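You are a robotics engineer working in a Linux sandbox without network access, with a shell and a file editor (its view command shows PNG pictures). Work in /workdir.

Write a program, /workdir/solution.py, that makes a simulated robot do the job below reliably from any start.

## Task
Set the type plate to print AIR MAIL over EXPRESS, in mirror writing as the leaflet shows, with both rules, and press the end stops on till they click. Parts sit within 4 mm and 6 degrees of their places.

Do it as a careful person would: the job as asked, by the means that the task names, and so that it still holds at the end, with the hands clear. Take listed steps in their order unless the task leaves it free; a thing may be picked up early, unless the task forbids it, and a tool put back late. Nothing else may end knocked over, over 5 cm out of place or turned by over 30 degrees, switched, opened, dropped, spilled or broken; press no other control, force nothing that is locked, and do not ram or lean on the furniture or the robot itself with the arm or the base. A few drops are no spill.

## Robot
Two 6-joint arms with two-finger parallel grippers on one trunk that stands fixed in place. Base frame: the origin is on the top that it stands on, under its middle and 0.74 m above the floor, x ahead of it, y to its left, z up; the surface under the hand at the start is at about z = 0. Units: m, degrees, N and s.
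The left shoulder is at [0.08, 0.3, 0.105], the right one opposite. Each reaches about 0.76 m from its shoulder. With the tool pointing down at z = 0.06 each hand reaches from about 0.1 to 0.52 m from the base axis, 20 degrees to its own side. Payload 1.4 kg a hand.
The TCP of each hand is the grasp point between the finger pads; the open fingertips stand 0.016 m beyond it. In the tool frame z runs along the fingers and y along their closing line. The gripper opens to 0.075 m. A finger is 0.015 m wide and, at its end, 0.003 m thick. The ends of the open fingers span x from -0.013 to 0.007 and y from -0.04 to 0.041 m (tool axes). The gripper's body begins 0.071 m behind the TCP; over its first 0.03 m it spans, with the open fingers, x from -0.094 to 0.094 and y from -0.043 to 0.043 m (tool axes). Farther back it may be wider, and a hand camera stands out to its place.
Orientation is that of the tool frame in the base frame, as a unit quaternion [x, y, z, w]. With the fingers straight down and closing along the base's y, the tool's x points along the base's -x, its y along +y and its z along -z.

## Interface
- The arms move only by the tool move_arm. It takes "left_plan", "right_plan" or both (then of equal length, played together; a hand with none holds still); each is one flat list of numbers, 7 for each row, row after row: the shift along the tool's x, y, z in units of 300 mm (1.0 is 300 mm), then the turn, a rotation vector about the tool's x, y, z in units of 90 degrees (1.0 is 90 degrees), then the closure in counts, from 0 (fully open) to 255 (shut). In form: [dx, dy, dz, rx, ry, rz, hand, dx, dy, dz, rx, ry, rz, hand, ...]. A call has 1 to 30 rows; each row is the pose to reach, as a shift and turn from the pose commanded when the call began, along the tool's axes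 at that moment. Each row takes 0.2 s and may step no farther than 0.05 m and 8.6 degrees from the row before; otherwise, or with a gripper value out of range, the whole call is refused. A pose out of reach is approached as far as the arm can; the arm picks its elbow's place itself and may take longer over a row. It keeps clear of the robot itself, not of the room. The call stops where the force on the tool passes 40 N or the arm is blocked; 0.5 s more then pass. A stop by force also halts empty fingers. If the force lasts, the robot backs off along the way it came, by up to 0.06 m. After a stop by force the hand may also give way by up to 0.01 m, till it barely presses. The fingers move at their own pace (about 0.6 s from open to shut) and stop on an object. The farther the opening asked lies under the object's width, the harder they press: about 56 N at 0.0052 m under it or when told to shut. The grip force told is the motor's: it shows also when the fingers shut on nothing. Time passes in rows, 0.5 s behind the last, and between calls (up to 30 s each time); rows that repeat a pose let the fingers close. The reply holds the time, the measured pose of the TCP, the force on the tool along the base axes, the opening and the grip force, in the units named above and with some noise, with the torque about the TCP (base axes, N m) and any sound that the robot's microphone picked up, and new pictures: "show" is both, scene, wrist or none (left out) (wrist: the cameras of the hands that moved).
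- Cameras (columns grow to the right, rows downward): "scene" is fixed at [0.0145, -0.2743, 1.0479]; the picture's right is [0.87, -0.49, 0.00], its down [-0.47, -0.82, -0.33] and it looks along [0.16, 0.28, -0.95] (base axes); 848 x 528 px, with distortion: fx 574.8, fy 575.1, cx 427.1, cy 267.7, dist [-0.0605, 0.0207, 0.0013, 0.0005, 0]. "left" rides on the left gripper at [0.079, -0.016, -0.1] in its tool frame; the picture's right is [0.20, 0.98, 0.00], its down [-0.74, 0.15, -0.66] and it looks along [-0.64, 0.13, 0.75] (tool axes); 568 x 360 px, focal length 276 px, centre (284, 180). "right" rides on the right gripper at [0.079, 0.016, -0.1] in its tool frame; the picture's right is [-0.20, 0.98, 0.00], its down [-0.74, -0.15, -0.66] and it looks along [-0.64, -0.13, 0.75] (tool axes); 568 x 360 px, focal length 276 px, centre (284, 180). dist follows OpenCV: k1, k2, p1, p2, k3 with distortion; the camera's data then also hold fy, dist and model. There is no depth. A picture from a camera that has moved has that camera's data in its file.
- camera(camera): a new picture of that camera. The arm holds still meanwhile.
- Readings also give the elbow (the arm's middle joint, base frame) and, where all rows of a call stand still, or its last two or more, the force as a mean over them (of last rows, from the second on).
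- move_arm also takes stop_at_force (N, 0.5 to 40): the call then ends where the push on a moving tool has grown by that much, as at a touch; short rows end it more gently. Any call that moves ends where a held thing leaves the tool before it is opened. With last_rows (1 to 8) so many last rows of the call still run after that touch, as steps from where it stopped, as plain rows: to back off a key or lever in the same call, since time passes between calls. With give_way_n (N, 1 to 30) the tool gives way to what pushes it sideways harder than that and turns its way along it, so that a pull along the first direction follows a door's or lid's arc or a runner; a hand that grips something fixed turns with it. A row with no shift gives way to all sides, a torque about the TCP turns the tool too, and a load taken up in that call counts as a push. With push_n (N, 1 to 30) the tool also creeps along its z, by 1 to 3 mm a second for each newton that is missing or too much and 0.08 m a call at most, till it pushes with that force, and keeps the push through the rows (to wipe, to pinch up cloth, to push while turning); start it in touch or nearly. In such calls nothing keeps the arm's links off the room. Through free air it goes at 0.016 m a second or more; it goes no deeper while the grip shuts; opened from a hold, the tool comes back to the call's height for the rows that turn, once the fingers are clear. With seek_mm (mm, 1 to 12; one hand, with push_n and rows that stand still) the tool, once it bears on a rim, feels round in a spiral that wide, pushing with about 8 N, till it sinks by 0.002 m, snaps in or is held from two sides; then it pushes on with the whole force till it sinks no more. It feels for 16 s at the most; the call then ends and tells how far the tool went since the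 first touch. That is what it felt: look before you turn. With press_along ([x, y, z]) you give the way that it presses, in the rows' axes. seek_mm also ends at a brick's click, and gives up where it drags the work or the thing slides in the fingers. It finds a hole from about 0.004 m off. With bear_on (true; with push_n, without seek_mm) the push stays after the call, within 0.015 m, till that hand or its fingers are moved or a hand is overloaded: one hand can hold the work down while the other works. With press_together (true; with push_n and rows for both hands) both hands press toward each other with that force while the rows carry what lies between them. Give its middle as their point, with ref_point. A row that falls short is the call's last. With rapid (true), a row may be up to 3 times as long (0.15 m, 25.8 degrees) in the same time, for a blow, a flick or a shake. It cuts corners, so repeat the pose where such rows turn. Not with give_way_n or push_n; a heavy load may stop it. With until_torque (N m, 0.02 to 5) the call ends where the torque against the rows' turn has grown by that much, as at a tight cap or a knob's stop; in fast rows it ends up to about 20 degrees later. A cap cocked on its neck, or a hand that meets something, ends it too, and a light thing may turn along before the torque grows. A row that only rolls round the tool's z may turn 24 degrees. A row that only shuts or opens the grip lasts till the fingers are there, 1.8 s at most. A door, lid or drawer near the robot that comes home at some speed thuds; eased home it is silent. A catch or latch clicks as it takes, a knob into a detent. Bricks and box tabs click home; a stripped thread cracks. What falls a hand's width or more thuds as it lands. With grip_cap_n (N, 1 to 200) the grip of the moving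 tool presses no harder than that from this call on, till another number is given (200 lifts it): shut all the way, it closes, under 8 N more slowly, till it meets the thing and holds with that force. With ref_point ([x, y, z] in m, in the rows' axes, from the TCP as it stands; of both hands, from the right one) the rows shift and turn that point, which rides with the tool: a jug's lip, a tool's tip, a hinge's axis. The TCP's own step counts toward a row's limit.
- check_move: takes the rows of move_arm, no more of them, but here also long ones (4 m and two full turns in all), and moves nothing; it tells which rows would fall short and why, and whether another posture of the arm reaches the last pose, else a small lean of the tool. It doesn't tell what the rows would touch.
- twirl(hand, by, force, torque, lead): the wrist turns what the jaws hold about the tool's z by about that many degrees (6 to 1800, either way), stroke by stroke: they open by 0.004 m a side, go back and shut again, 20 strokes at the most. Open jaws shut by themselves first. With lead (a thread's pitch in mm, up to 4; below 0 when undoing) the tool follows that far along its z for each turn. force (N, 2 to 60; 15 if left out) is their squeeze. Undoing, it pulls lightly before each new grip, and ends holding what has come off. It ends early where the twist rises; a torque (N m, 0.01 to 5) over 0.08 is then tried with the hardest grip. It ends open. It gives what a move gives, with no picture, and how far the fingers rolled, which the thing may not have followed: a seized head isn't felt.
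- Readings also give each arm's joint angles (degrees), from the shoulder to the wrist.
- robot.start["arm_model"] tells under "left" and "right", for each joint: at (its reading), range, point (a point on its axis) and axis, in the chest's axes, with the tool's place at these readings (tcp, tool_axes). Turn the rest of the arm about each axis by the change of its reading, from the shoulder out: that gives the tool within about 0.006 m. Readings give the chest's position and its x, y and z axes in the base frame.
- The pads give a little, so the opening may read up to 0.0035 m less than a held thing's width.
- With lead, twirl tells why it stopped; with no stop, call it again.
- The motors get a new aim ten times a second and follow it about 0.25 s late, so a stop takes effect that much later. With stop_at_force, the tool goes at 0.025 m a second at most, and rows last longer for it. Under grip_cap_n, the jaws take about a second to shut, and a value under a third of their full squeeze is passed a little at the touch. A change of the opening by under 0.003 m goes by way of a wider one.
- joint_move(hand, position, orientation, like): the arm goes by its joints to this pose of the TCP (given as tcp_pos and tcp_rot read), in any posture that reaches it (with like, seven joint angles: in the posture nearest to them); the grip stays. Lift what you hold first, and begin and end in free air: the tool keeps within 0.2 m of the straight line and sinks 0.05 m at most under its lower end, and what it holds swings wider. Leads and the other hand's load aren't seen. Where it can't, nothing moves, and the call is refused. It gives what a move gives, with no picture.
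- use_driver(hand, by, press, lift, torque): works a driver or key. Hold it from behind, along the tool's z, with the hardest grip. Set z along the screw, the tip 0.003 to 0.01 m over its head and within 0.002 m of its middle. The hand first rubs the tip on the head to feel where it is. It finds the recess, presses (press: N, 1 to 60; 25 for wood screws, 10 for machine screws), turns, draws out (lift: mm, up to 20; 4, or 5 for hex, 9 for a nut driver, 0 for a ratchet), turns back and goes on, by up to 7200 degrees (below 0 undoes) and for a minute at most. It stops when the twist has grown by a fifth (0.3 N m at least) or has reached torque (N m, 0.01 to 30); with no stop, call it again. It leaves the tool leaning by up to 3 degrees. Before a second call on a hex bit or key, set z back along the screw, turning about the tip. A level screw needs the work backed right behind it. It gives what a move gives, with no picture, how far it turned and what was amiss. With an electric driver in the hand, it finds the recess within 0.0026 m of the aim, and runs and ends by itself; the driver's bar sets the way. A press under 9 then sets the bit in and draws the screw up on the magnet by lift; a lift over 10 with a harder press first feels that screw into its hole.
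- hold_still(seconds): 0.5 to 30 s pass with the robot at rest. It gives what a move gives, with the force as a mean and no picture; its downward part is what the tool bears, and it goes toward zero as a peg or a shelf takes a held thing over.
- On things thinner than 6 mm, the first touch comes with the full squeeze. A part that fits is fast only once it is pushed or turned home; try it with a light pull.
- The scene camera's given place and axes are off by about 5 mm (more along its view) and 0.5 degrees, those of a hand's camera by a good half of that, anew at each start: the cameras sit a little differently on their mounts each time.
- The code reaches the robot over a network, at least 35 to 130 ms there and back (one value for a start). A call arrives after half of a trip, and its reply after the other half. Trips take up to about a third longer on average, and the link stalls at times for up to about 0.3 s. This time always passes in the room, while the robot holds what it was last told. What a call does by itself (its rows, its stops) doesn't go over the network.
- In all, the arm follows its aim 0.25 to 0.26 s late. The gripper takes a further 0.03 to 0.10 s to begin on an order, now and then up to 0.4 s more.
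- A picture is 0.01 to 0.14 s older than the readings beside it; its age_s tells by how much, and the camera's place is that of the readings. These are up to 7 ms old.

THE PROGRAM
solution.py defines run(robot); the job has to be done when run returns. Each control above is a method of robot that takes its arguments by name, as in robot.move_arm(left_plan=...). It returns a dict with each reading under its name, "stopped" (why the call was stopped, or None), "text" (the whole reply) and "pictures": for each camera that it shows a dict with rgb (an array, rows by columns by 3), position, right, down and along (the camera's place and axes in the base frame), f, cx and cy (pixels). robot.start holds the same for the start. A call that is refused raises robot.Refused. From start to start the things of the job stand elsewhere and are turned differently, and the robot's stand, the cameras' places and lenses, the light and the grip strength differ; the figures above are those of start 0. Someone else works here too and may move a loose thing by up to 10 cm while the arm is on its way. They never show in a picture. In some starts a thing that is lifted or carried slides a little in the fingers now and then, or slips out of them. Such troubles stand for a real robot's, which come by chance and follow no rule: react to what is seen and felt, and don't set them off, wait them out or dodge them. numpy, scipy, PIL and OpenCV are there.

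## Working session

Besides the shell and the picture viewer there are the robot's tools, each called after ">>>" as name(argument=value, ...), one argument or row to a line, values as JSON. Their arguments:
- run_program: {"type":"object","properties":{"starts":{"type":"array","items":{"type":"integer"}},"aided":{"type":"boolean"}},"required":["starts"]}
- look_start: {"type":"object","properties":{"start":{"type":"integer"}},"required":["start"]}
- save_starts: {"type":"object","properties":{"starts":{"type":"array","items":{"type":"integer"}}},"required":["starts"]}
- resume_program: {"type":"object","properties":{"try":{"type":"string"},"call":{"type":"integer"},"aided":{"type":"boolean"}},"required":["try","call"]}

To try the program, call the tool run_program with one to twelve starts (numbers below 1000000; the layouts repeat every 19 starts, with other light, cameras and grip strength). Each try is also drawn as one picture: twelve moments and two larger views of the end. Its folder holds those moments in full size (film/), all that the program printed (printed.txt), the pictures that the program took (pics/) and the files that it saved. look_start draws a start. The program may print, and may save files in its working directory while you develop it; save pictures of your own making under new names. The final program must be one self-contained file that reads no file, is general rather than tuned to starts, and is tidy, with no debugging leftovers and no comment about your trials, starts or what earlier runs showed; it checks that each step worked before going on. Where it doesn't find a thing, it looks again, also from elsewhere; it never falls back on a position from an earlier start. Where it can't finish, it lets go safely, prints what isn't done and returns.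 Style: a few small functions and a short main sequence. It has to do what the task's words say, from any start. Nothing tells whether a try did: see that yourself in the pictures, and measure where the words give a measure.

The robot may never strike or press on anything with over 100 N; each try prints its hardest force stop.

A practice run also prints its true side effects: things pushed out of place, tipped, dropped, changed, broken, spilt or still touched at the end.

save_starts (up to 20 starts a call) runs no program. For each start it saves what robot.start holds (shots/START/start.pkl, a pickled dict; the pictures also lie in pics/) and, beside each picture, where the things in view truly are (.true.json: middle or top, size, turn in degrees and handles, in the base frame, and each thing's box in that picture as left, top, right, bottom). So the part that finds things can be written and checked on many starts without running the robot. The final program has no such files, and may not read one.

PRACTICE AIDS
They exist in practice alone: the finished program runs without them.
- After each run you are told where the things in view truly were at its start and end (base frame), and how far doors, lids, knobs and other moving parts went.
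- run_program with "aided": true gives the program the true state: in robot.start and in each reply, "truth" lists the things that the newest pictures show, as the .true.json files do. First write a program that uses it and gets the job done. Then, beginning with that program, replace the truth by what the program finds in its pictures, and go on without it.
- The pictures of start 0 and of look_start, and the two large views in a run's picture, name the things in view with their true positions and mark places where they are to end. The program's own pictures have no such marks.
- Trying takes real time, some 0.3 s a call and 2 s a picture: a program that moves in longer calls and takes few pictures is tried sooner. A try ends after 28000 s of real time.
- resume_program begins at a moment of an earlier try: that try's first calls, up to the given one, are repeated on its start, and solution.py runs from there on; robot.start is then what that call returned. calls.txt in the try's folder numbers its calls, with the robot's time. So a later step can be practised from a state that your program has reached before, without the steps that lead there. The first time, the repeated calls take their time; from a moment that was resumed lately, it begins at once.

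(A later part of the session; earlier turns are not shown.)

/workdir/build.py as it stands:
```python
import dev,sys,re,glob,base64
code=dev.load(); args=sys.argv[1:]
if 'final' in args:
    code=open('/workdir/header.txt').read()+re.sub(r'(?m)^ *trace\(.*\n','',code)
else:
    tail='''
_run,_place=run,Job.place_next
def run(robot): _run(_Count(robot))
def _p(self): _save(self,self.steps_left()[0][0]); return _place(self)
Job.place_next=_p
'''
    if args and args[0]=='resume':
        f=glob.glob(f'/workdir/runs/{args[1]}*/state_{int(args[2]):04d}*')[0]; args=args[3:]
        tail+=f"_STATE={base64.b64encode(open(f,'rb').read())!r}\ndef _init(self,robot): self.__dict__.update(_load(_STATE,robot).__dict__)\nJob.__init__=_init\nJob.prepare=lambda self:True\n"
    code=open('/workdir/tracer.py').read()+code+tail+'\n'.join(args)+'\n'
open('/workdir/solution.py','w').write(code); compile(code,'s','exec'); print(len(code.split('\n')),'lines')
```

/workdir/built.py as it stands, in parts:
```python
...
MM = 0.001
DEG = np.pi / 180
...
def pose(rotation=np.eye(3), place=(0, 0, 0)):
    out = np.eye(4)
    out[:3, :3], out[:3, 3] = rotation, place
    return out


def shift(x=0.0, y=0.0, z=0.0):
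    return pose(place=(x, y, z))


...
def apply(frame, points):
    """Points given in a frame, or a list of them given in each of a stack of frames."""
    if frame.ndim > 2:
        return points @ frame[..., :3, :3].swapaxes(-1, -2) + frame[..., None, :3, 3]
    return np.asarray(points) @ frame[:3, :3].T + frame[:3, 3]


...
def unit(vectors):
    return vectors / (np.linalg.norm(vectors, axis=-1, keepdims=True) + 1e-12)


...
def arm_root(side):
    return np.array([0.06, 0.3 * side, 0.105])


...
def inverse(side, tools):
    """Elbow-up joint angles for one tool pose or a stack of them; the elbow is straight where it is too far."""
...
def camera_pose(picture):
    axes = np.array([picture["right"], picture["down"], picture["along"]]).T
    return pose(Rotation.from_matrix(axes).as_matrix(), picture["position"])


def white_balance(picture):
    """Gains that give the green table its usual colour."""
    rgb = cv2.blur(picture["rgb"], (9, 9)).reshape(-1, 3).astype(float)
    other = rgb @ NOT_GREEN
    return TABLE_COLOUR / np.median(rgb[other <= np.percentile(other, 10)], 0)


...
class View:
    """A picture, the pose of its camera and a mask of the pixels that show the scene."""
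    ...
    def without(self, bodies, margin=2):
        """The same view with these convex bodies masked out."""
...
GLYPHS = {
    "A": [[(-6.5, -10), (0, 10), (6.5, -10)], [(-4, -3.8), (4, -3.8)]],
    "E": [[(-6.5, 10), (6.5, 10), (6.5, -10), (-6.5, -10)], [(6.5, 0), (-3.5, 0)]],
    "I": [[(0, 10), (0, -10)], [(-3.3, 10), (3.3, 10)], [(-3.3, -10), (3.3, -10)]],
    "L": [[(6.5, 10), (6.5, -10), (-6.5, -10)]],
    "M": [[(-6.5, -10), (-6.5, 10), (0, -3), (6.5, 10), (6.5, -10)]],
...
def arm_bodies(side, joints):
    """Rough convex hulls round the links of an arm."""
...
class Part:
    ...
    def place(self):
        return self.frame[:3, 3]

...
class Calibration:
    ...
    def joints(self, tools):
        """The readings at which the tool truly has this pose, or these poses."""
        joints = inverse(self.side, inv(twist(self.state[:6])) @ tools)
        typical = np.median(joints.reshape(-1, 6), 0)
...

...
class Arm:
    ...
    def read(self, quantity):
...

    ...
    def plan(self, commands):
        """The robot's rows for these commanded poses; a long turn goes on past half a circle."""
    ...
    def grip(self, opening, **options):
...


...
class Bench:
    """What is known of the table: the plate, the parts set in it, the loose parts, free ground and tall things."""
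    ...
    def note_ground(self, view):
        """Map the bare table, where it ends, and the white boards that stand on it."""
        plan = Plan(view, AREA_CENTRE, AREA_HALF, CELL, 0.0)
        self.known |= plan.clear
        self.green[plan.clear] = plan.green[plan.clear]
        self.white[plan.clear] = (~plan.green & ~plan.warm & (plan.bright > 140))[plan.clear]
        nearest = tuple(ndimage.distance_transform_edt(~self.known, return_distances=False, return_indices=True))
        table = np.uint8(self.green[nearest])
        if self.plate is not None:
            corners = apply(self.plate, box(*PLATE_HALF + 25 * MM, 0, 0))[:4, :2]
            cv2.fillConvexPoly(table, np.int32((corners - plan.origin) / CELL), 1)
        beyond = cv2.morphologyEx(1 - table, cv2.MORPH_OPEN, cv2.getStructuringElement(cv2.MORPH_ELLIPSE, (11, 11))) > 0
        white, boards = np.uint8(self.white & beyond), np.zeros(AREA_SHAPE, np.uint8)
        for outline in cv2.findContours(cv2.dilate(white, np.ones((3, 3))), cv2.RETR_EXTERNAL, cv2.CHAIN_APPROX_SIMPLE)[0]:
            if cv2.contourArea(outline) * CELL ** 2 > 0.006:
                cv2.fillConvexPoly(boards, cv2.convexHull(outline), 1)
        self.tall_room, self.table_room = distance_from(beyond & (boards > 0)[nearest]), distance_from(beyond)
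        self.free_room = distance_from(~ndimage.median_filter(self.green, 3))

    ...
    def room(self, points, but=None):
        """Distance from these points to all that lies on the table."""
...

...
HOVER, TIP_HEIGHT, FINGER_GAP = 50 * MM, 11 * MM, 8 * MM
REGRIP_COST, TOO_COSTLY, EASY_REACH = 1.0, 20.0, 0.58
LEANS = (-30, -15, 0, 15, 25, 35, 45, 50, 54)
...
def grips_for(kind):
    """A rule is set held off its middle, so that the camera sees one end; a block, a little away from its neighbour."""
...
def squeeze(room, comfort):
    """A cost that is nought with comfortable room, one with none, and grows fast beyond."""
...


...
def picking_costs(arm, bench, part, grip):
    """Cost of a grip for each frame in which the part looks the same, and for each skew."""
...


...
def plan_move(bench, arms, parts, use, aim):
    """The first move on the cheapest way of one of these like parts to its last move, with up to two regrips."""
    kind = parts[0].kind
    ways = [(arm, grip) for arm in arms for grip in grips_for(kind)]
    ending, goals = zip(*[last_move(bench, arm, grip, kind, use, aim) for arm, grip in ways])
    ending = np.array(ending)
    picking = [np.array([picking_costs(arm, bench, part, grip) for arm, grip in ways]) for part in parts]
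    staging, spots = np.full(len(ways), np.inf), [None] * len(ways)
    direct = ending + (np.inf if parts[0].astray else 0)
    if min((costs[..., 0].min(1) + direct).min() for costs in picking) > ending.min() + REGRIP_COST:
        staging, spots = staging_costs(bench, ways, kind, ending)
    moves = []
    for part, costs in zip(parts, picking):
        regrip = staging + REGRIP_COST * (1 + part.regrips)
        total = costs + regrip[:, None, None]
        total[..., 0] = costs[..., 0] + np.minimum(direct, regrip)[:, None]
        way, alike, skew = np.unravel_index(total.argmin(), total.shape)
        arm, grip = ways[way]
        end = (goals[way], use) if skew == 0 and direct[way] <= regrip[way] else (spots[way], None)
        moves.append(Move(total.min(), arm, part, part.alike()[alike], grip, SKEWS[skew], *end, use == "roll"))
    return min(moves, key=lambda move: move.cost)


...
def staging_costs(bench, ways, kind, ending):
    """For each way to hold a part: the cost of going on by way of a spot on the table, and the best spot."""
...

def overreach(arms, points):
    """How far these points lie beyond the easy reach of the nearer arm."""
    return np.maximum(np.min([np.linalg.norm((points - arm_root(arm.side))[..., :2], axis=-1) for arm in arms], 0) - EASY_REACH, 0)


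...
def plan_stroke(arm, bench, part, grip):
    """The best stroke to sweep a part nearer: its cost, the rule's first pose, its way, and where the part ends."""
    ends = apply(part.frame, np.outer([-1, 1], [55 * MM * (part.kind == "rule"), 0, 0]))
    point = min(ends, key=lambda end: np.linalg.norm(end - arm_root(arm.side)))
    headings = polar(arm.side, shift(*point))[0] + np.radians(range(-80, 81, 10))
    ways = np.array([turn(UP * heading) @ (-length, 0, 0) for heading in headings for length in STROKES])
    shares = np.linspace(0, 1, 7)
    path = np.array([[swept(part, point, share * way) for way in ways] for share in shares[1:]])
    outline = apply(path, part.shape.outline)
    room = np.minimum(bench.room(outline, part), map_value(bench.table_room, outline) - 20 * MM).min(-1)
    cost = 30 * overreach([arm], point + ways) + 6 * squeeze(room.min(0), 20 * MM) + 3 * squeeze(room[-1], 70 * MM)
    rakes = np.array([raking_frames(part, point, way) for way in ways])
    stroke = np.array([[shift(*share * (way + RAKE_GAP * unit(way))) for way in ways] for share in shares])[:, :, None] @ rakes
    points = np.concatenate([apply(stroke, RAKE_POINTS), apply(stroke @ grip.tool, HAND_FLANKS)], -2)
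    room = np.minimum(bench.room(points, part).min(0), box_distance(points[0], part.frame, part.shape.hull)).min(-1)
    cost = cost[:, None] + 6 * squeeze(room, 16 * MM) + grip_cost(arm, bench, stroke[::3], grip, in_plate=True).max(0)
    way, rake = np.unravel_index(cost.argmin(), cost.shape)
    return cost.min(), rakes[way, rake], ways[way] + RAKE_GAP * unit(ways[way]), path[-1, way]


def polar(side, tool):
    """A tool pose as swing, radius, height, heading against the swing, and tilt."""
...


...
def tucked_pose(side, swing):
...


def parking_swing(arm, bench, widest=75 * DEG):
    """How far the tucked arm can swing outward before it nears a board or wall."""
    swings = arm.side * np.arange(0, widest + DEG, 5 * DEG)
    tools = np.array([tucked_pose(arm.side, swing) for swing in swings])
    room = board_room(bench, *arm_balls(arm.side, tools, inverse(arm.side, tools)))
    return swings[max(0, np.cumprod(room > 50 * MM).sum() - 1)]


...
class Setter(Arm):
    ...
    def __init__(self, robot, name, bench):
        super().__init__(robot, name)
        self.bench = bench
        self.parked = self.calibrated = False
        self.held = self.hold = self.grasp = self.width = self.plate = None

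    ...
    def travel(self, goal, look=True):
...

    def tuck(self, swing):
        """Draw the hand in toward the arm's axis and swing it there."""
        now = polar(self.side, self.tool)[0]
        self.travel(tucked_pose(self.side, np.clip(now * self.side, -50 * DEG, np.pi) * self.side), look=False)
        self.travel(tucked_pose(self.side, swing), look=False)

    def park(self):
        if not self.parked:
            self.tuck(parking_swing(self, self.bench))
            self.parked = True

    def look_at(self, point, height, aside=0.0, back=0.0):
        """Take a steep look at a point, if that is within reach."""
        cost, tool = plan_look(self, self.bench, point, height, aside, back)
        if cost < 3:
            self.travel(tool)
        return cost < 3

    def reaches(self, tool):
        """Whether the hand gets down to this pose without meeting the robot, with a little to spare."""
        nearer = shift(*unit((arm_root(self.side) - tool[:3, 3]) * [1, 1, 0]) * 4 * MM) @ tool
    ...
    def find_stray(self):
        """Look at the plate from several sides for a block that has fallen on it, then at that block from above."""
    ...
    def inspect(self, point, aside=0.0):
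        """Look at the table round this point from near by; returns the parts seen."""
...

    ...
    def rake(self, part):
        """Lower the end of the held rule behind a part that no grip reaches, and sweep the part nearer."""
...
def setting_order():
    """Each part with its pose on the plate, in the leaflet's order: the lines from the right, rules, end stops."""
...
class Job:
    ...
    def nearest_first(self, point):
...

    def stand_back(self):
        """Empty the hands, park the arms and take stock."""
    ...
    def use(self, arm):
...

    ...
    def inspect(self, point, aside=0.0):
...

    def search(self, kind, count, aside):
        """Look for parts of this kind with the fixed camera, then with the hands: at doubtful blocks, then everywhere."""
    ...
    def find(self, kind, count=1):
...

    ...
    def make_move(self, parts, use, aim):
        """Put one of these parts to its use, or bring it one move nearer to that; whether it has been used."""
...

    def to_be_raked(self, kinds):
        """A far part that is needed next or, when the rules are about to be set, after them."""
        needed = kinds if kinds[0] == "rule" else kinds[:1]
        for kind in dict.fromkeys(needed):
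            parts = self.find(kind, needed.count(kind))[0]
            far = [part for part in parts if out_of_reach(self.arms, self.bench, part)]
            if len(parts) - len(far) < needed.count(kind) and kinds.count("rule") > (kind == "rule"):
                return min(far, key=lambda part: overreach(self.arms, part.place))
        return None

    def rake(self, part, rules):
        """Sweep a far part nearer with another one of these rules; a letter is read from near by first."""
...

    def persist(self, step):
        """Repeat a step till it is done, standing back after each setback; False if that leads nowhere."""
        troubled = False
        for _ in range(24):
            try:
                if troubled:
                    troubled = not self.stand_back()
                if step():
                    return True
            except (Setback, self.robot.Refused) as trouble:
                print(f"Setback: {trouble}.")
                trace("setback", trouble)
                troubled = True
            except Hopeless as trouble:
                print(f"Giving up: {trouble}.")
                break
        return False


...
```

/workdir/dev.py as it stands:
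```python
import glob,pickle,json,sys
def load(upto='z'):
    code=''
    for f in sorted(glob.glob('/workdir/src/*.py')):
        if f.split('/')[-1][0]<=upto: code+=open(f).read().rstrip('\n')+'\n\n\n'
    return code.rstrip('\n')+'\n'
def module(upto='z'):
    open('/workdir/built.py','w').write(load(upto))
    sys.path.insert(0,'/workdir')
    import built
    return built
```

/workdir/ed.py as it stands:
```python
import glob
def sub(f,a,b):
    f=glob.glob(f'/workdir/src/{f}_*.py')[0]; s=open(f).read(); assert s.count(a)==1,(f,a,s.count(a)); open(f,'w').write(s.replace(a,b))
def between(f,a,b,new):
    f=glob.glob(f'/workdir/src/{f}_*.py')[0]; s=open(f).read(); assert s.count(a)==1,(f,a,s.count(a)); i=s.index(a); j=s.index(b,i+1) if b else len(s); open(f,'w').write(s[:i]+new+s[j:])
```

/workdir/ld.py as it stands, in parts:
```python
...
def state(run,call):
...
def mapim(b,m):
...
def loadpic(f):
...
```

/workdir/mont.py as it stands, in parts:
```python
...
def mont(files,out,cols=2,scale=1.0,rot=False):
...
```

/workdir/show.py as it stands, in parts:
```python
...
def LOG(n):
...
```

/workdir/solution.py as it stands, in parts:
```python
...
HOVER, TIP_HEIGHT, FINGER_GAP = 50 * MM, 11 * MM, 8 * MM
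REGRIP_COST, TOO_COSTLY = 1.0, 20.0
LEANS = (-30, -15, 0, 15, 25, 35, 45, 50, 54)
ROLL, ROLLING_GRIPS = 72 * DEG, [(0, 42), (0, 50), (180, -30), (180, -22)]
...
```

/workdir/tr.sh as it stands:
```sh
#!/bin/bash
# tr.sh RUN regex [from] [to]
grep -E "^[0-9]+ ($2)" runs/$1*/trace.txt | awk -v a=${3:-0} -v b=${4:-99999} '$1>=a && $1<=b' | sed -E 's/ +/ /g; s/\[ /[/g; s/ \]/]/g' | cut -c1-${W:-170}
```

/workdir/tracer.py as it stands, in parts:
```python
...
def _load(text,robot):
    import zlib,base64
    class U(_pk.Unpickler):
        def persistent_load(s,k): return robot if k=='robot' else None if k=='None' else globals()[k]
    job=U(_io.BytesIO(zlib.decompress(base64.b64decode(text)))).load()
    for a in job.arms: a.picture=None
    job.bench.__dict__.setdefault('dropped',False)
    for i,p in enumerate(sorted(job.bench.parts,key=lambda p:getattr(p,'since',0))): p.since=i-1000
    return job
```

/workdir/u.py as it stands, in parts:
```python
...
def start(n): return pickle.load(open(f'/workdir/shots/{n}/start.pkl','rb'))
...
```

```bash
cd /workdir && cat > p5.py <<'EOF'
from ed import *
sub('i','REGRIP_COST, TOO_COSTLY, EASY_REACH = 1.0, 20.0, 0.58','REGRIP_COST, TOO_COSTLY = 1.0, 20.0\nEASY_REACH, REMOTE = 0.58, 0.62')
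between('i','def overreach(','    headings = polar(arm.side','''def arm_distance(arms, points):
    """How far these points lie from the axis of the nearer arm."""
    return np.min([np.linalg.norm((points - arm_root(arm.side))[..., :2], axis=-1) for arm in arms], 0)


def near_end(arms, part):
    """The middle of a part or, of a rule, a point near the end that is nearer to these arms."""
    ends = apply(part.frame, np.outer([-1, 1], [55 * MM * (part.kind == "rule"), 0, 0]))
    return ends[arm_distance(arms, ends).argmin()]


def remoteness(arms, part):
    return arm_distance(arms, near_end(arms, part))


def out_of_reach(arms, bench, part):
    """Whether a part lies so far off that it is easier to sweep it nearer than to pick it."""
    picking = (picking_costs(arm, bench, part, grip).min() for arm in arms for grip in grips_for(part.kind))
    sweeping = (plan_stroke(arm, bench, part, grip)[0] for arm in arms for grip in grips_for("rule") if grip.use == "rake")
    return remoteness(arms, part) > REMOTE and min(picking) > min(sweeping) + 2 * REGRIP_COST


def plan_stroke(arm, bench, part, grip):
    """The best stroke to sweep a part nearer: its cost, the rule's first pose, its way, and where the part ends."""
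    point = near_end([arm], part)
''')
sub('i','''    cost = 30 * overreach([arm], point + ways) + 6 * squeeze(room.min(0), 20 * MM) + 3 * squeeze(room[-1], 70 * MM)
''','''    cost = 30 * np.maximum(arm_distance([arm], point + ways) - EASY_REACH, 0)
    cost += 6 * squeeze(room.min(0), 20 * MM) + 3 * squeeze(room[-1], 70 * MM)
''')
between('i','    direct = ending + (np.inf if parts[0].astray else 0)','        regrip = staging','''    directs = [ending + (np.inf if part.astray or remoteness(arms, part) > REMOTE else 0) for part in parts]
    if min((costs[..., 0].min(1) + direct).min() for costs, direct in zip(picking, directs)) > ending.min() + REGRIP_COST:
        staging, spots = staging_costs(bench, ways, kind, ending)
    moves = []
    for part, costs, direct in zip(parts, picking, directs):
''')
sub('i','''    """The first move on the cheapest way of one of these like parts to its last move, with up to two regrips."""
''','''    """The first move on the cheapest way of one of these like parts to its last move, with up to two regrips.

    A part that is remote or has fallen on the plate is always put down first.
    """
''')
between('k','    def to_be_raked(','    def persist(','''    def rake(self, parts, rules):
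        """Sweep the nearest of these far parts nearer with another one of these rules; a letter is read first."""
        part = min(parts, key=lambda part: remoteness(self.arms, part))
        kind, rules = part.kind, [rule for rule in rules if rule is not part]
        if kind in GLYPHS:
            self.inspect(part.place)
        if part in self.bench.parts and part.kind == kind and self.make_move(rules, "rake", part):
            self.stand_back()
            self.inspect(part.place)

    def steps_left(self):
        return setting_order()[len(self.bench.placed):]

    def count_left(self, kind):
        return sum(other == kind for other, _ in self.steps_left())

    def due(self):
        """The like parts to move next, whether they are upright, and their slot.

        Remote rules and stops are fetched before a rule is set, while there still is one to rake with.
        """
        steps = self.steps_left()
        for kind, slot in steps * (steps[0][0] == "rule"):
            count = self.count_left(kind)
            part = sorted(self.find(kind, count)[0], key=lambda part: remoteness(self.arms, part))[count - 1]
            if remoteness(self.arms, part) > REMOTE:
                return [part], True, slot
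        return *self.find(steps[0][0]), steps[0][1]

    def place_next(self):
        """Bring the next part into its slot, or one move nearer to it; whether it is in."""
        stray = self.bench.dropped and self.use(self.nearest_first(self.bench.plate[:3, 3])[0]).find_stray()
        self.bench.dropped = bool(stray)
        parts, upright, slot = ([stray], False, None) if stray else self.due()
        rules = self.count_left("rule")
        if rules > (parts[0].kind == "rule") and all(out_of_reach(self.arms, self.bench, part) for part in parts):
            self.rake(parts, self.find("rule", rules)[0])
            return False
        return self.make_move(parts, "set" if upright else "roll", slot) and upright

''')
EOF
python3 p5.py; cat > t69.py <<'EOF'
from ld import *
import re
seen={}
for d in sorted(glob.glob('runs/0*_start*')):
    n=int(d.split('start')[1]); S=sorted(glob.glob(d+'/state_*_A.z'))
    if S and int(d[5:8])>=30 and int(d[5:8])<46: seen[n%19]=(d,S[0])
G=[g for g in grips_for('rule') if g.use=='rake'][0]
for k in sorted(seen):
    d,s=seen[k]
    try: job=state(d[5:],re.search(r'state_(\d+)',s)[1])
    except Exception as x: print(k,x); continue
    b=job.bench; out=[]
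    for p in b.parts:
        r=remoteness(job.arms,p)
        if r>.605:
            pc=lambda: min(picking_costs(a,b,p,g).min() for a in job.arms for g in grips_for(p.kind))
            c0=pc(); sw=min(plan_stroke(a,b,p,G)[0] for a in job.arms)
            F=p.frame; p.frame=shift(*unit(p.place*[1,1,0])*.012)@p.frame; c1=pc(); p.frame=F
            out.append(f"{p.kind}({p.place[0]:.2f},{p.place[1]:.2f}) r={r:.3f} {c0:.1f}/{c1:.1f} sw {sw:.1f}")
    print(k,d[5:8],'; '.join(out))
EOF
python3 t69.py
```

```text
0 042 
1 040 
2 040 
3 040 
4 040 
5 039 
6 039 rule(0.71,-0.27) r=0.623 2.3/3.2 sw 1.4
7 040 
8 040 
9 042 
10 040 
11 035 rule(0.70,-0.31) r=0.610 1.7/2.3 sw 3.1; blank(0.65,-0.12) r=0.620 0.5/0.7 sw 1.6
12 039 
13 040 
14 035 rule(0.73,-0.30) r=0.647 3.6/4.9 sw 2.1; S(0.66,-0.48) r=0.626 0.4/0.4 sw 1.1; blank(0.67,-0.19) r=0.624 0.4/0.5 sw 1.9
15 039 
16 045 rule(0.79,0.20) r=0.698 10.1/1000.0 sw 4.4; blank(0.80,-0.12) r=0.762 1000.0/1000.0 sw 2.9; S(0.69,0.01) r=0.700 31.6/32.9 sw 3.1; T(0.66,0.05) r=0.654 0.6/2.0 sw 3.7; stop(0.70,0.10) r=0.669 1.3/1.5 sw 4.5
17 039 
18 035 S(0.74,-0.26) r=0.677 3.0/4.1 sw 2.5; stop(0.67,-0.37) r=0.612 0.4/0.4 sw 1.9
```

```bash
cd /workdir && ls runs/055*/state*rule* | head -3; wc -l runs/055*/calls.txt runs/055*/texts.txt; N=$(ls runs/055*/state*rule* | head -1 | sed -E 's/.*state_0*([0-9]+)_.*/\1/'); echo $N; grep -E "^$N " runs/055*/texts.txt | cut -c1-80; grep -E "^ *$((N+99))[ .:]" runs/055*/calls.txt | cut -c1-120; python3 build.py resume 055 $N
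```

```text
runs/055_start16/state_0535_rule.z
runs/055_start16/state_0566_rule.z
runs/055_start16/state_0573_rule.z
  695 runs/055_start16/calls.txt
  596 runs/055_start16/texts.txt
 1291 total
535
535 #546 move_arm time_s: 1137.0 | right joints allow a turn about the tool's z 
634 1137.0 s move_arm
2071 lines
```

>>> resume_program(
  try="runs/055_start16",
  call=634,
)

```text
start 16: the program ran to its end; ended at 1435 s after 180 calls; force stops 48, the hardest at 56 N; side effects: ty leaflet is still touched; picture: runs/056_start16/film.png
truly, at the start (base frame, m): type plate middle [0.49, 0.032, 0.011], turned 91.0 degrees; letter a type block middle [0.206, 0.236, 0.012], turned -17.0 degrees; letter i type block middle [0.455, 0.239, 0.012], turned 77.0 degrees; letter r type block middle [0.153, 0.02, 0.012], turned 70.0 degrees; blank type block middle [0.811, -0.113, 0.01], turned 24.0 degrees; letter m type block middle [0.31, -0.005, 0.012], turned 78.0 degrees; letter a type block middle [0.078, 0.15, 0.012], turned 82.0 degrees; letter i type block middle [0.255, -0.174, 0.012], turned 149.0 degrees; letter l type block middle [0.201, 0.09, 0.012], turned 147.0 degrees; letter e type block middle [0.368, 0.077, 0.012], turned 161.0 degrees; letter x type block middle [0.476, 0.184, 0.012], turned -173.0 degrees; letter p type block middle [0.655, 0.223, 0.012], turned -165.0 degrees; letter r type block middle [0.132, 0.172, 0.012], turned -152.0 degrees; letter e type block middle [0.269, 0.043, 0.012], turned 105.0 degrees; letter s type block middle [0.705, 0.012, 0.012], turned -3.0 degrees; letter s type block middle [0.592, -0.215, 0.012], turned -141.0 degrees
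truly, at the end (base frame, m): type plate middle [0.49, 0.032, 0.011], turned 91.0 degrees; letter a type block middle [0.462, 0.114, 0.021], turned 91.0 degrees; letter i type block middle [0.465, -0.006, 0.021], turned -89.0 degrees; letter r type block middle [0.463, 0.074, 0.021], turned 91.0 degrees; blank type block middle [0.463, 0.054, 0.019], turned -89.0 degrees; letter m type block middle [0.464, 0.034, 0.021], turned 91.0 degrees; letter a type block middle [0.465, 0.014, 0.021], turned 91.0 degrees; letter i type block middle [0.463, 0.094, 0.021], turned 91.0 degrees; letter l type block middle [0.465, -0.027, 0.021], turned 91.0 degrees; letter e type block middle [0.516, 0.025, 0.021], turned 91.0 degrees; letter x type block middle [0.515, 0.085, 0.021], turned 91.0 degrees; letter p type block middle [0.515, 0.065, 0.021], turned 91.0 degrees; letter r type block middle [0.515, 0.045, 0.021], turned 91.0 degrees; letter e type block middle [0.515, 0.105, 0.021], turned 91.0 degrees; letter s type block middle [0.517, -0.016, 0.021], turned 92.0 degrees; letter s type block middle [0.517, 0.005, 0.021], turned -89.0 degrees
Setback: the way is blocked.
Setback: the way is blocked.
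Setback: the way is blocked.
Setback: the way is blocked.
Setback: the way is blocked.
Setback: the way is blocked.
Setback: the way is blocked.
Setback: the way is blocked.
Setback: the way is blocked.
Setback: the way is blocked.
Setback: the way is blocked.
Setback: the way is blocked.
Setback: the way is blocked.
Setback: the way is blocked.
Setback: the way is blocked.
Setback: the way is blocked.
Setback: the way is blocked.
Setback: the way is blocked.
Setback: the way is blocked.
Setback: the way is blocked.
Setback: the way is blocked.
Setback: the way is blocked.
Setback: the way is blocked.
Setback: the way is blocked.
Setback: the way is blocked.
Setback: the way is blocked.
Setback: the way is blocked.
Setback: the way is blocked.
Setback: the way is blocked.
Setback: the way is blocked.
Setback: the way is blocked.
Setback: the way is blocked.
Setback: the way is blocked.
Setback: the way is blocked.
Setback: the way is blocked.
Setback: the way is blocked.
Setback: the way is blocked.
Setback: the way is blocked.
Setback: the way is blocked.
Setback: the way is blocked.
Setback: the way is blocked.
Setback: the way is blocked.
Setback: the way is blocked.
Setback: the way is blocked.
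Setback: the way is blocked.
Setback: the way is blocked.
Setback: the way is blocked.
Setback: the way is blocked.
Not set: rule, rule, stop, stop
```

```bash
cd /workdir && W=200 ./tr.sh 056 "" 0 40 | grep -v survey; head -40 runs/056*/texts.txt | cut -c1-220
```

```text
0 move rule cost 4.88 left (0.346,-0.001,-90) lean 35 w 10 mid 68 skew 0 rake spot (0.725,0.102,61)
1 part L t=1153.0 rule(0.346,-0.001,-90) 90 0.98 [0.1 1.3 -2.6 0.1 1.5 0.4]
2 part L t=1154.9 rule(0.347,-0.001,-90) 76 0.99 [-0.2 0.8 -1.1 0. 0.2 0.2]
3 part L t=1156.3 rule(0.347,-0.000,-90) 81 0.95 [1.2 1.2 -2.2 -0.6 0.6 0.4]
4 grasp L t=1156.3 [-0.9 0. -0.2 0. 0. 0.]
5 grip L t=1157.8 -1.20
6 held L t=1159.5 [11, 11, 11, 0, 11, 0, 8] 1.00 [0.1 0. 0.4 0. -0. 0.1]
7 plan L t=1159.5 4.26 (0.737,0.084,65) [-114.5 100. 0.] (0.692,0.253,-5)
8 held L t=1169.5 [11, 11, 11, 0, 11, 0, 11] 1.00 [0.1 -0.1 0.2 0. 0.1 0.]
9 seek L t=1169.5 rule(0.785,0.201,40) 22 1.00 [20.4 -9.1 0. -0. 0. 0.3]
10 part L t=1169.5 rule(0.806,0.207,40) 22 1.00 [1.2 -0.2 -0.7 -0.7 -0.1 0.2]
11 plan L t=1169.5 3.53 (0.738,0.101,56) [-55.6 67. 0.] (0.771,0.236,7)
12 held L t=1173.6 [11, 11, 11, 0, 11, 0, 11] 1.00 [0.1 -0.1 0.2 0. 0.1 0.]
13 seek L t=1173.6 rule(0.806,0.207,40) 33 1.00 [-0.1 -0.1 -0. -0. -0. -0.]
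14 part L t=1173.6 rule(0.806,0.207,40) 33 1.00 [1.8 -0.7 -1.2 -0.5 -0.2 0.3]
15 stroke L t=1179.6 0.00 [-1.9 -0.5 -0.3] [-0.8, -0.3, 1.1]
16 stroke L t=1181.9 0.00 [-0.2 0.9 0.2] [0.8, 0.1, -1.0]
17 stroke L t=1183.3 0.17 [-0. -0.1 1.9] [-0.1, 0.5, -0.6]
18 stroke L t=1184.8 2.03 [-0.4 0.6 -2.3] [-0.8, 0.3, 0.1]
19 stroke L t=1186.0 0.00 [-0.3 0.6 -1.9] [0.1, -0.4, -0.9]
20 stroke L t=1187.1 0.00 [-0.2 1.5 -2.7] [1.2, -0.1, 0.6]
21 stroke L t=1188.8 0.00 [0.1 -1.9 -1.6] [1.0, -0.5, -0.7]
22 stroke L t=1190.4 0.00 [0.7 -1.1 -0.7] [1.3, -0.3, -1.0]
23 stroke L t=1192.1 0.00 [0.2 -1.6 -0.5] [0.9, 0.7, -0.9]
24 stroke L t=1193.7 0.00 [-0.6 -0.1 -1.1] [0.6, -0.6, -0.1]
25 stroke L t=1195.6 0.00 [-0.4 0.5 -0.7] [0.3, 0.3, -0.4]
26 stroke L t=1197.4 0.00 [-0.2 -0.2 0.8] [0.2, -0.3, -1.2]
27 stroke L t=1199.1 0.75 [-0.2 0. 1.8] [-0.2, -0.5, -1.1]
29 held L t=1208.7 [11, 11, 11, 0, 11, 0, 8] 1.00 [0.1 0. 0.5 0. 0. 0.]
30 stopped L t=1223.5 stopped in row 14 (left hand): the force on the tool passed its limit at 46 N (the readings are from after the stop); the commanded pose is now the measured one [-1.3, -1.0, 0.4]
31 setback the way is blocked
32 stopped L t=1228.5 stopped in row 7 (left hand): the force on the tool passed its limit at 52 N (the readings are from after the stop); the commanded pose is now the measured one [-0.4, -2.0, 1.9]
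33 setback the way is blocked
34 stopped L t=1233.0 stopped in row 7 (left hand): the force on the tool passed its limit at 44 N (the readings are from after the stop); the commanded pose is now the measured one [1.4, -1.0, -0.3]
35 setback the way is blocked
36 stopped L t=1237.5 stopped in row 7 (left hand): the force on the tool passed its limit at 47 N (the readings are from after the stop); the commanded pose is now the measured one [0.8, -1.5, 2.5]
37 setback the way is blocked
38 stopped L t=1241.7 stopped in row 6 (left hand): the force on the tool passed its limit at 51 N (the readings are from after the stop); the commanded pose is now the measured one [0.3, -1.9, 1.5]
39 setback the way is blocked
40 stopped L t=1246.2 stopped in row 7 (left hand): the force on the tool passed its limit at 50 N (the readings are from after the stop); the commanded pose is now the measured one [-0.9, -1.4, 0.6]
1 #1 move_arm time_s: 1144.6 | right joints allow a turn about the tool's z of: [120.0, -130.0]
2 #1 move_arm time_s: 1148.3 | right joints allow a turn about the tool's z of: [130.0, -130.0]
3 #1 check_move every row is in reach
4 #1 check_move every row is in reach
5 #1 move_arm time_s: 1153.0 | left joints allow a turn about the tool's z of: [60.0, -180.0]
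6 #2 move_arm time_s: 1154.9 | left joints allow a turn about the tool's z of: [60.0, -180.0]
7 #3 move_arm time_s: 1156.3 | left joints allow a turn about the tool's z of: [60.0, -180.0]
8 #5 move_arm time_s: 1157.8 | left joints allow a turn about the tool's z of: [60.0, -180.0]
9 #6 move_arm time_s: 1159.5 | left joints allow a turn about the tool's z of: [60.0, -180.0]
10 #8 move_arm time_s: 1167.2 | left joints allow a turn about the tool's z of: [220.0, 0.0]
11 #8 move_arm time_s: 1168.0 | left joints allow a turn about the tool's z of: [220.0, 0.0]
12 #8 move_arm time_s: 1169.5 | left joints allow a turn about the tool's z of: [220.0, 0.0]
13 #12 move_arm time_s: 1172.1 | left joints allow a turn about the tool's z of: [220.0, -10.0]
14 #12 move_arm time_s: 1173.6 | left joints allow a turn about the tool's z of: [220.0, -10.0]
15 #15 move_arm time_s: 1179.6 | left joints allow a turn about the tool's z of: [220.0, -10.0]
16 #16 move_arm time_s: 1181.9 | left joints allow a turn about the tool's z of: [220.0, -10.0]
17 #17 move_arm time_s: 1183.3 | left joints allow a turn about the tool's z of: [220.0, -10.0]
18 #18 move_arm time_s: 1184.8 | left joints allow a turn about the tool's z of: [220.0, -10.0]
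19 #19 move_arm time_s: 1186.0 | left joints allow a turn about the tool's z of: [220.0, -10.0]
20 #20 move_arm time_s: 1187.1 | left joints allow a turn about the tool's z of: [220.0, -10.0]
21 #21 move_arm time_s: 1188.8 | left joints allow a turn about the tool's z of: [220.0, -10.0]
22 #22 move_arm time_s: 1190.4 | left joints allow a turn about the tool's z of: [220.0, -10.0]
23 #23 move_arm time_s: 1192.1 | left joints allow a turn about the tool's z of: [220.0, -10.0]
24 #24 move_arm time_s: 1193.7 | left joints allow a turn about the tool's z of: [220.0, -10.0]
25 #25 move_arm time_s: 1195.6 | left joints allow a turn about the tool's z of: [220.0, -10.0]
26 #26 move_arm time_s: 1197.4 | left joints allow a turn about the tool's z of: [220.0, -10.0]
27 #27 move_arm time_s: 1199.1 | left joints allow a turn about the tool's z of: [220.0, -10.0]
28 #28 move_arm time_s: 1201.1 | left joints allow a turn about the tool's z of: [220.0, -10.0]
29 #28 camera taken
30 #29 move_arm time_s: 1208.7 | left joints allow a turn about the tool's z of: [50.0, -190.0]
31 #30 move_arm time_s: 1209.8 | left joints allow a turn about the tool's z of: [50.0, -190.0]
32 #30 move_arm time_s: 1211.0 | left joints allow a turn about the tool's z of: [50.0, -190.0]
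33 #30 move_arm time_s: 1212.5 | left joints allow a turn about the tool's z of: [50.0, -190.0]
34 #30 move_arm time_s: 1213.7 | left joints allow a turn about the tool's z of: [50.0, -190.0]
35 #30 move_arm time_s: 1215.2 | left joints allow a turn about the tool's z of: [50.0, -190.0]
36 #30 move_arm time_s: 1216.5 | left joints allow a turn about the tool's z of: [50.0, -190.0]
37 #30 move_arm time_s: 1217.7 | left joints allow a turn about the tool's z of: [50.0, -190.0]
38 #30 move_arm time_s: 1220.2 | left joints allow a turn about the tool's z of: [130.0, -120.0]
39 #30 move_arm time_s: 1223.5 | left joints allow a turn about the tool's z of: [130.0, -130.0] | stops so far: 1, the hardest at 46 N | stopped in row 14 (left hand): the force on the tool passed its limit at 46 N (the
40 #32 joint_move time_s: 1224.9 | stops so far: 1, the hardest at 46 N
```

View /workdir/runs/056_start16/film.png

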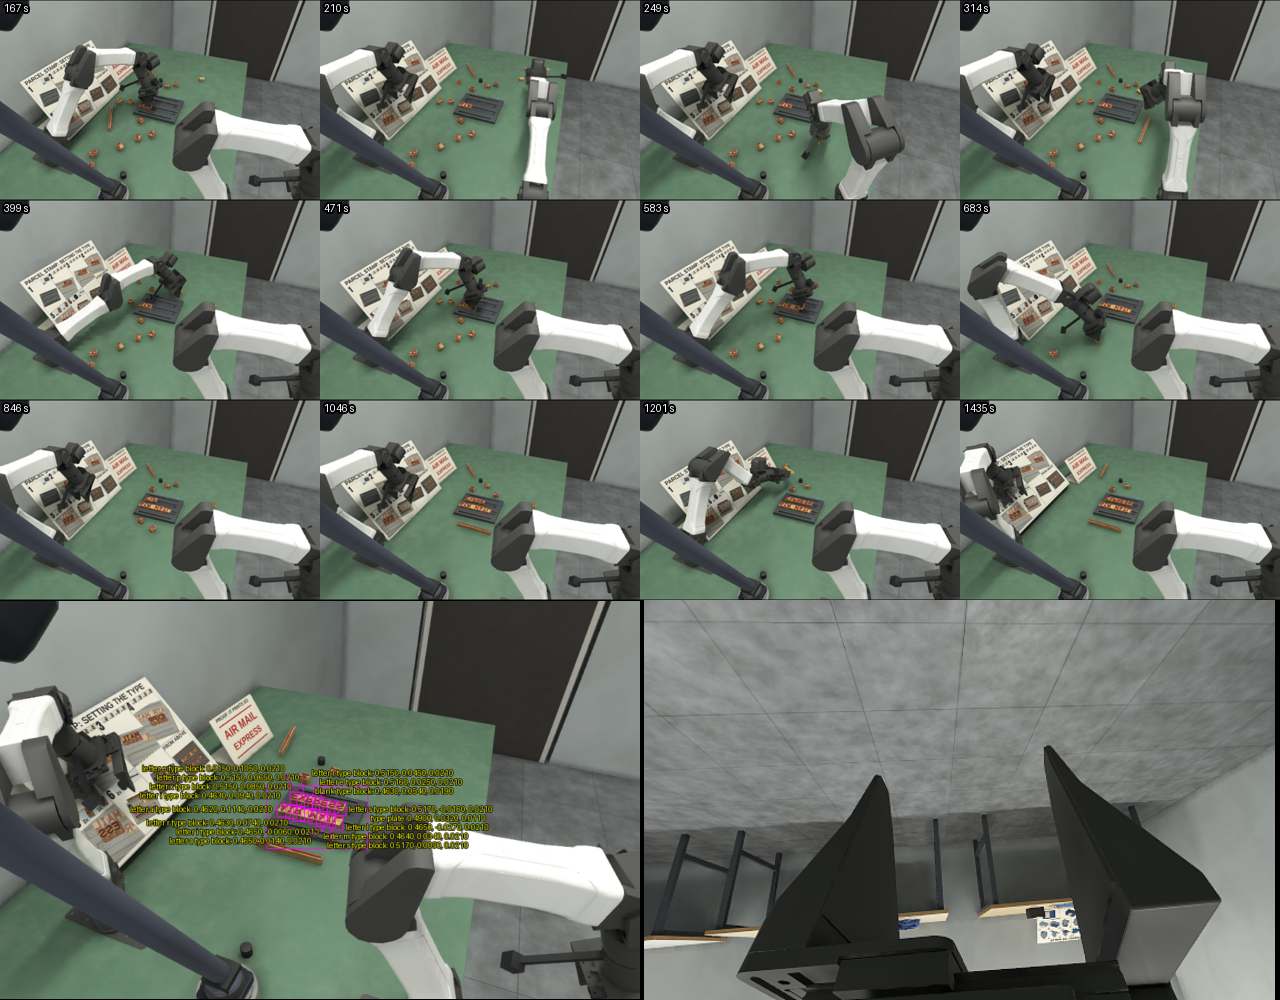

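```bash
cd /workdir && ls runs/056*/pics | grep scene.png | head -4; cat > t74.py <<'EOF'
from ld import *
job=state('056',0); b=job.bench
f=sorted(glob.glob('runs/056*/pics/*scene.png'))[0]; m=loadpic(f)
im0,px=mapim(b,m); print([np.degrees(parking_swing(a,b)) for a in job.arms])
L=LOG('056'); e=[e for e in L if e['tag']=='survey'][0]
b.tall_room=e['tall']/1000; im1,px=mapim(b,m); print([np.degrees(parking_swing(a,b)) for a in job.arms])
job=state('056',0); b=job.bench
g=np.uint8(np.dstack([b.white*255,b.green*255,b.known*100]))
mont([upright(im0),upright(im1),upright(g),bgr(m['rgb'])],'v/m.png',2)
EOF
python3 t74.py
```

```text
724_scene.png
[np.float64(0.0), np.float64(-75.0)]
[np.float64(75.0), np.float64(-75.0)]
```

View /workdir/v/m.png

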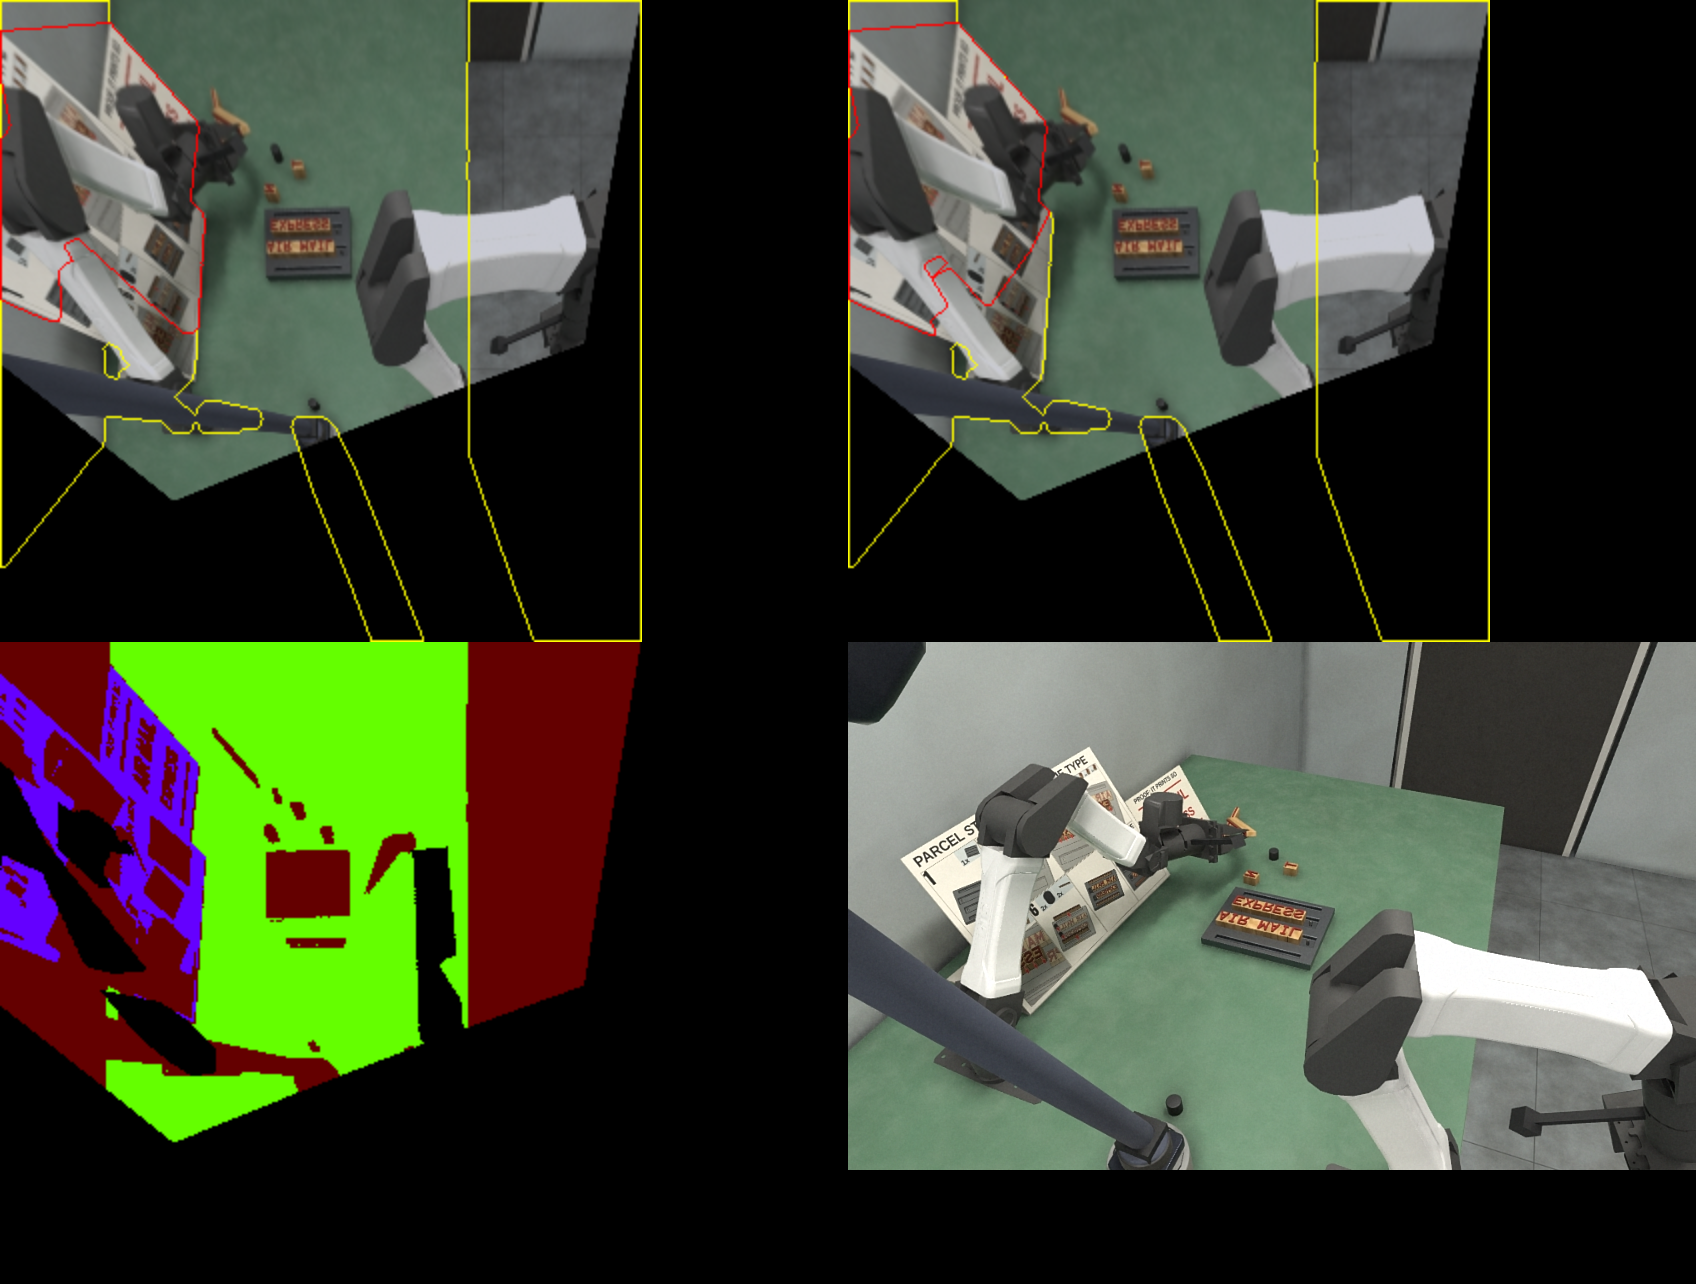

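```bash
cd /workdir && grep -n "tuck(" src/*.py; cat > p5.py <<'EOF'
from ed import *
sub('h','''        self.white[plan.clear] = (~plan.green & ~plan.warm & (plan.bright > 140))[plan.clear]
''','''        self.white = (self.white | plan.clear & ~plan.warm & (plan.bright > 140)) & ~self.green
''')
sub('h','''"""Map the bare table, where it ends, and the white boards that stand on it."""''','''"""Map the bare table, where it ends, and the white boards that stand on it, also when a shadow falls on them."""''')
between('j','    def tuck(self, swing):','    def look_at','''    def park(self):
        """Draw the hand in toward the arm's axis and swing it outward; after meeting something, less far."""
        if self.parked:
            return
        swing = max(polar(self.side, self.tool)[0] * self.side, -50 * DEG)
        self.travel(tucked_pose(self.side, swing * self.side), look=False)
        try:
            self.travel(tucked_pose(self.side, parking_swing(self, self.bench, self.widest)), look=False)
        except Setback:
            self.widest = max(self.joints[0] * self.side - 20 * DEG, 0)
            raise
        self.parked = True

''')
sub('j','''        self.bench = bench
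        self.parked = self.calibrated = False
''','''        self.bench, self.widest = bench, 75 * DEG
        self.parked = self.calibrated = False
''')
sub('i','def parking_swing(arm, bench, widest=75 * DEG):','def parking_swing(arm, bench, widest):')
s=open('tracer.py').read()
s=s.replace("    for a in job.arms: a.picture=None\n","    for a in job.arms: a.picture=None; a.__dict__.setdefault('widest',1.309)\n")
open('tracer.py','w').write(s)
EOF
python3 p5.py; cat > t75.py <<'EOF'
from ld import *
import re
# replay the scene pictures of whole runs: compare the board map of the first survey with the cumulative one
runs=sorted(glob.glob('runs/0[345]*_start*'))
best={}
for d in runs:
    n=int(d.split('start')[1]); S=glob.glob(d+'/pics/*scene.png')
    if len(S)>len(best.get(n%19,(0,[]))[1]): best[n%19]=(d,sorted(S))
print({k:(v[0][5:],len(v[1])) for k,v in sorted(best.items())})
print(open(best[0][1][1][:-4]+'.json').read()[:600])
EOF
python3 t75.py
```

```text
src/j_hand.py:53:    def tuck(self, swing):
src/j_hand.py:61:            self.tuck(parking_swing(self, self.bench))
{0: ('042_start0', 39), 1: ('030_start1', 5), 2: ('040_start116', 9), 3: ('040_start117', 7), 4: ('030_start4', 7), 5: ('039_start5', 9), 6: ('035_start6', 32), 7: ('030_start7', 5), 8: ('040_start103', 7), 9: ('041_start9', 49), 10: ('031_start10', 16), 11: ('034_start11', 31), 12: ('031_start12', 23), 13: ('040_start108', 6), 14: ('034_start14', 31), 15: ('031_start15', 13), 16: ('053_start16', 69), 17: ('031_start17', 13), 18: ('034_start18', 31)}
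{"position": [0.0145, -0.2743, 1.0479], "right": [0.8702, -0.4928, 0.0], "down": [-0.4658, -0.8226, -0.3262], "along": [0.1607, 0.2838, -0.9453], "f": 574.8, "cx": 427.1, "cy": 267.7, "fy": 575.1, "dist": [-0.0605, 0.0207, 0.0013, 0.0005, 0], "model": "radial", "age_s": 0.019}
```

```bash
cd /workdir && cat > t75.py <<'EOF'
from ld import *
import re
seen={}
for d in sorted(glob.glob('runs/0*_start*')):
    n=int(d.split('start')[1]); S=sorted(glob.glob(d+'/state_*_A.z'))
    if S and int(d[5:8])>=30 and int(d[5:8])<46: seen[n%19]=(d,S[0],n)
ims=[]
for k in sorted(seen):
    d,s,n=seen[k]; job=state(d[5:],re.search(r'state_(\d+)',s)[1]); b=job.bench
    old=[round(parking_swing(a,b,75*DEG)/DEG) for a in job.arms]
    P=sorted(glob.glob(d+'/pics/*scene.png'))
    st=pickle.load(open(f'shots/{k}/start.pkl','rb')) if os.path.exists(f'shots/{k}/start.pkl') else None
    J0=[inverse(a.side,pose(Rotation.from_quat(st[a.name+'_tcp_rot']).as_matrix(),st[a.name+'_tcp_pos'])) for a in job.arms]
    J1=[inverse(a.side,tucked_pose(a.side,0)) for a in job.arms]
    J2=[inverse(a.side,tucked_pose(a.side,o*DEG)) for a,o in zip(job.arms,old)]
    pics=[loadpic(f) for f in P[:3]]
    if not os.path.basename(P[0]).startswith('000'): pics=[st['pictures']['scene']]+pics[:2]
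    nb=Bench(); nb.plate=b.plate; new=[]
    for m,J in zip(pics,(J0,J1,J2)):
        v=View(m,camera_pose(m),white_balance(m)).without([x for a,j in zip(job.arms,J) for x in arm_bodies(a.side,j)])
        nb.note_ground(v); new.append([round(parking_swing(a,nb,75*DEG)/DEG) for a in job.arms])
    print(k,d[5:],old,new)
    ims.append(upright(mapim(nb,m)[0],1))
mont(ims,'v/m.png',5)
EOF
python3 t75.py
```

```text
0 042_start0 [75, -75] [[75, -75], [75, -75], [75, -75]]
1 040_start115 [75, -75] [[75, -75], [75, -75], [75, -75]]
2 040_start116 [75, -75] [[75, -75], [75, -75], [75, -75]]
3 040_start117 [75, -75] [[75, -75], [75, -75], [75, -75]]
4 040_start118 [75, -75] [[75, -75], [75, -75], [75, -75]]
5 039_start5 [75, -75] [[75, -75], [75, -75], [75, -75]]
6 039_start6 [75, -75] [[75, -75], [75, -10], [75, -15]]
7 040_start102 [75, -75] [[75, -75], [75, -75], [75, -75]]
8 040_start103 [75, -75] [[75, -75], [75, -75], [75, -75]]
9 042_start9 [75, -75] [[75, -75], [50, -75], [50, -75]]
10 040_start105 [75, -75] [[75, -75], [75, -75], [75, -75]]
11 035_start11 [75, -75] [[75, -75], [75, -75], [75, -75]]
12 039_start12 [75, -75] [[75, -75], [75, -75], [75, -75]]
13 040_start108 [75, -75] [[75, -75], [75, -75], [75, -75]]
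14 035_start14 [75, -75] [[75, -75], [75, -75], [75, -75]]
15 039_start15 [75, -75] [[75, -75], [75, -75], [75, -75]]
16 045_start16 [0, -75] [[0, -75], [0, -75], [0, -75]]
17 039_start17 [75, -75] [[75, -75], [75, -75], [75, -75]]
18 035_start18 [75, -75] [[75, -75], [75, -75], [75, -75]]
```

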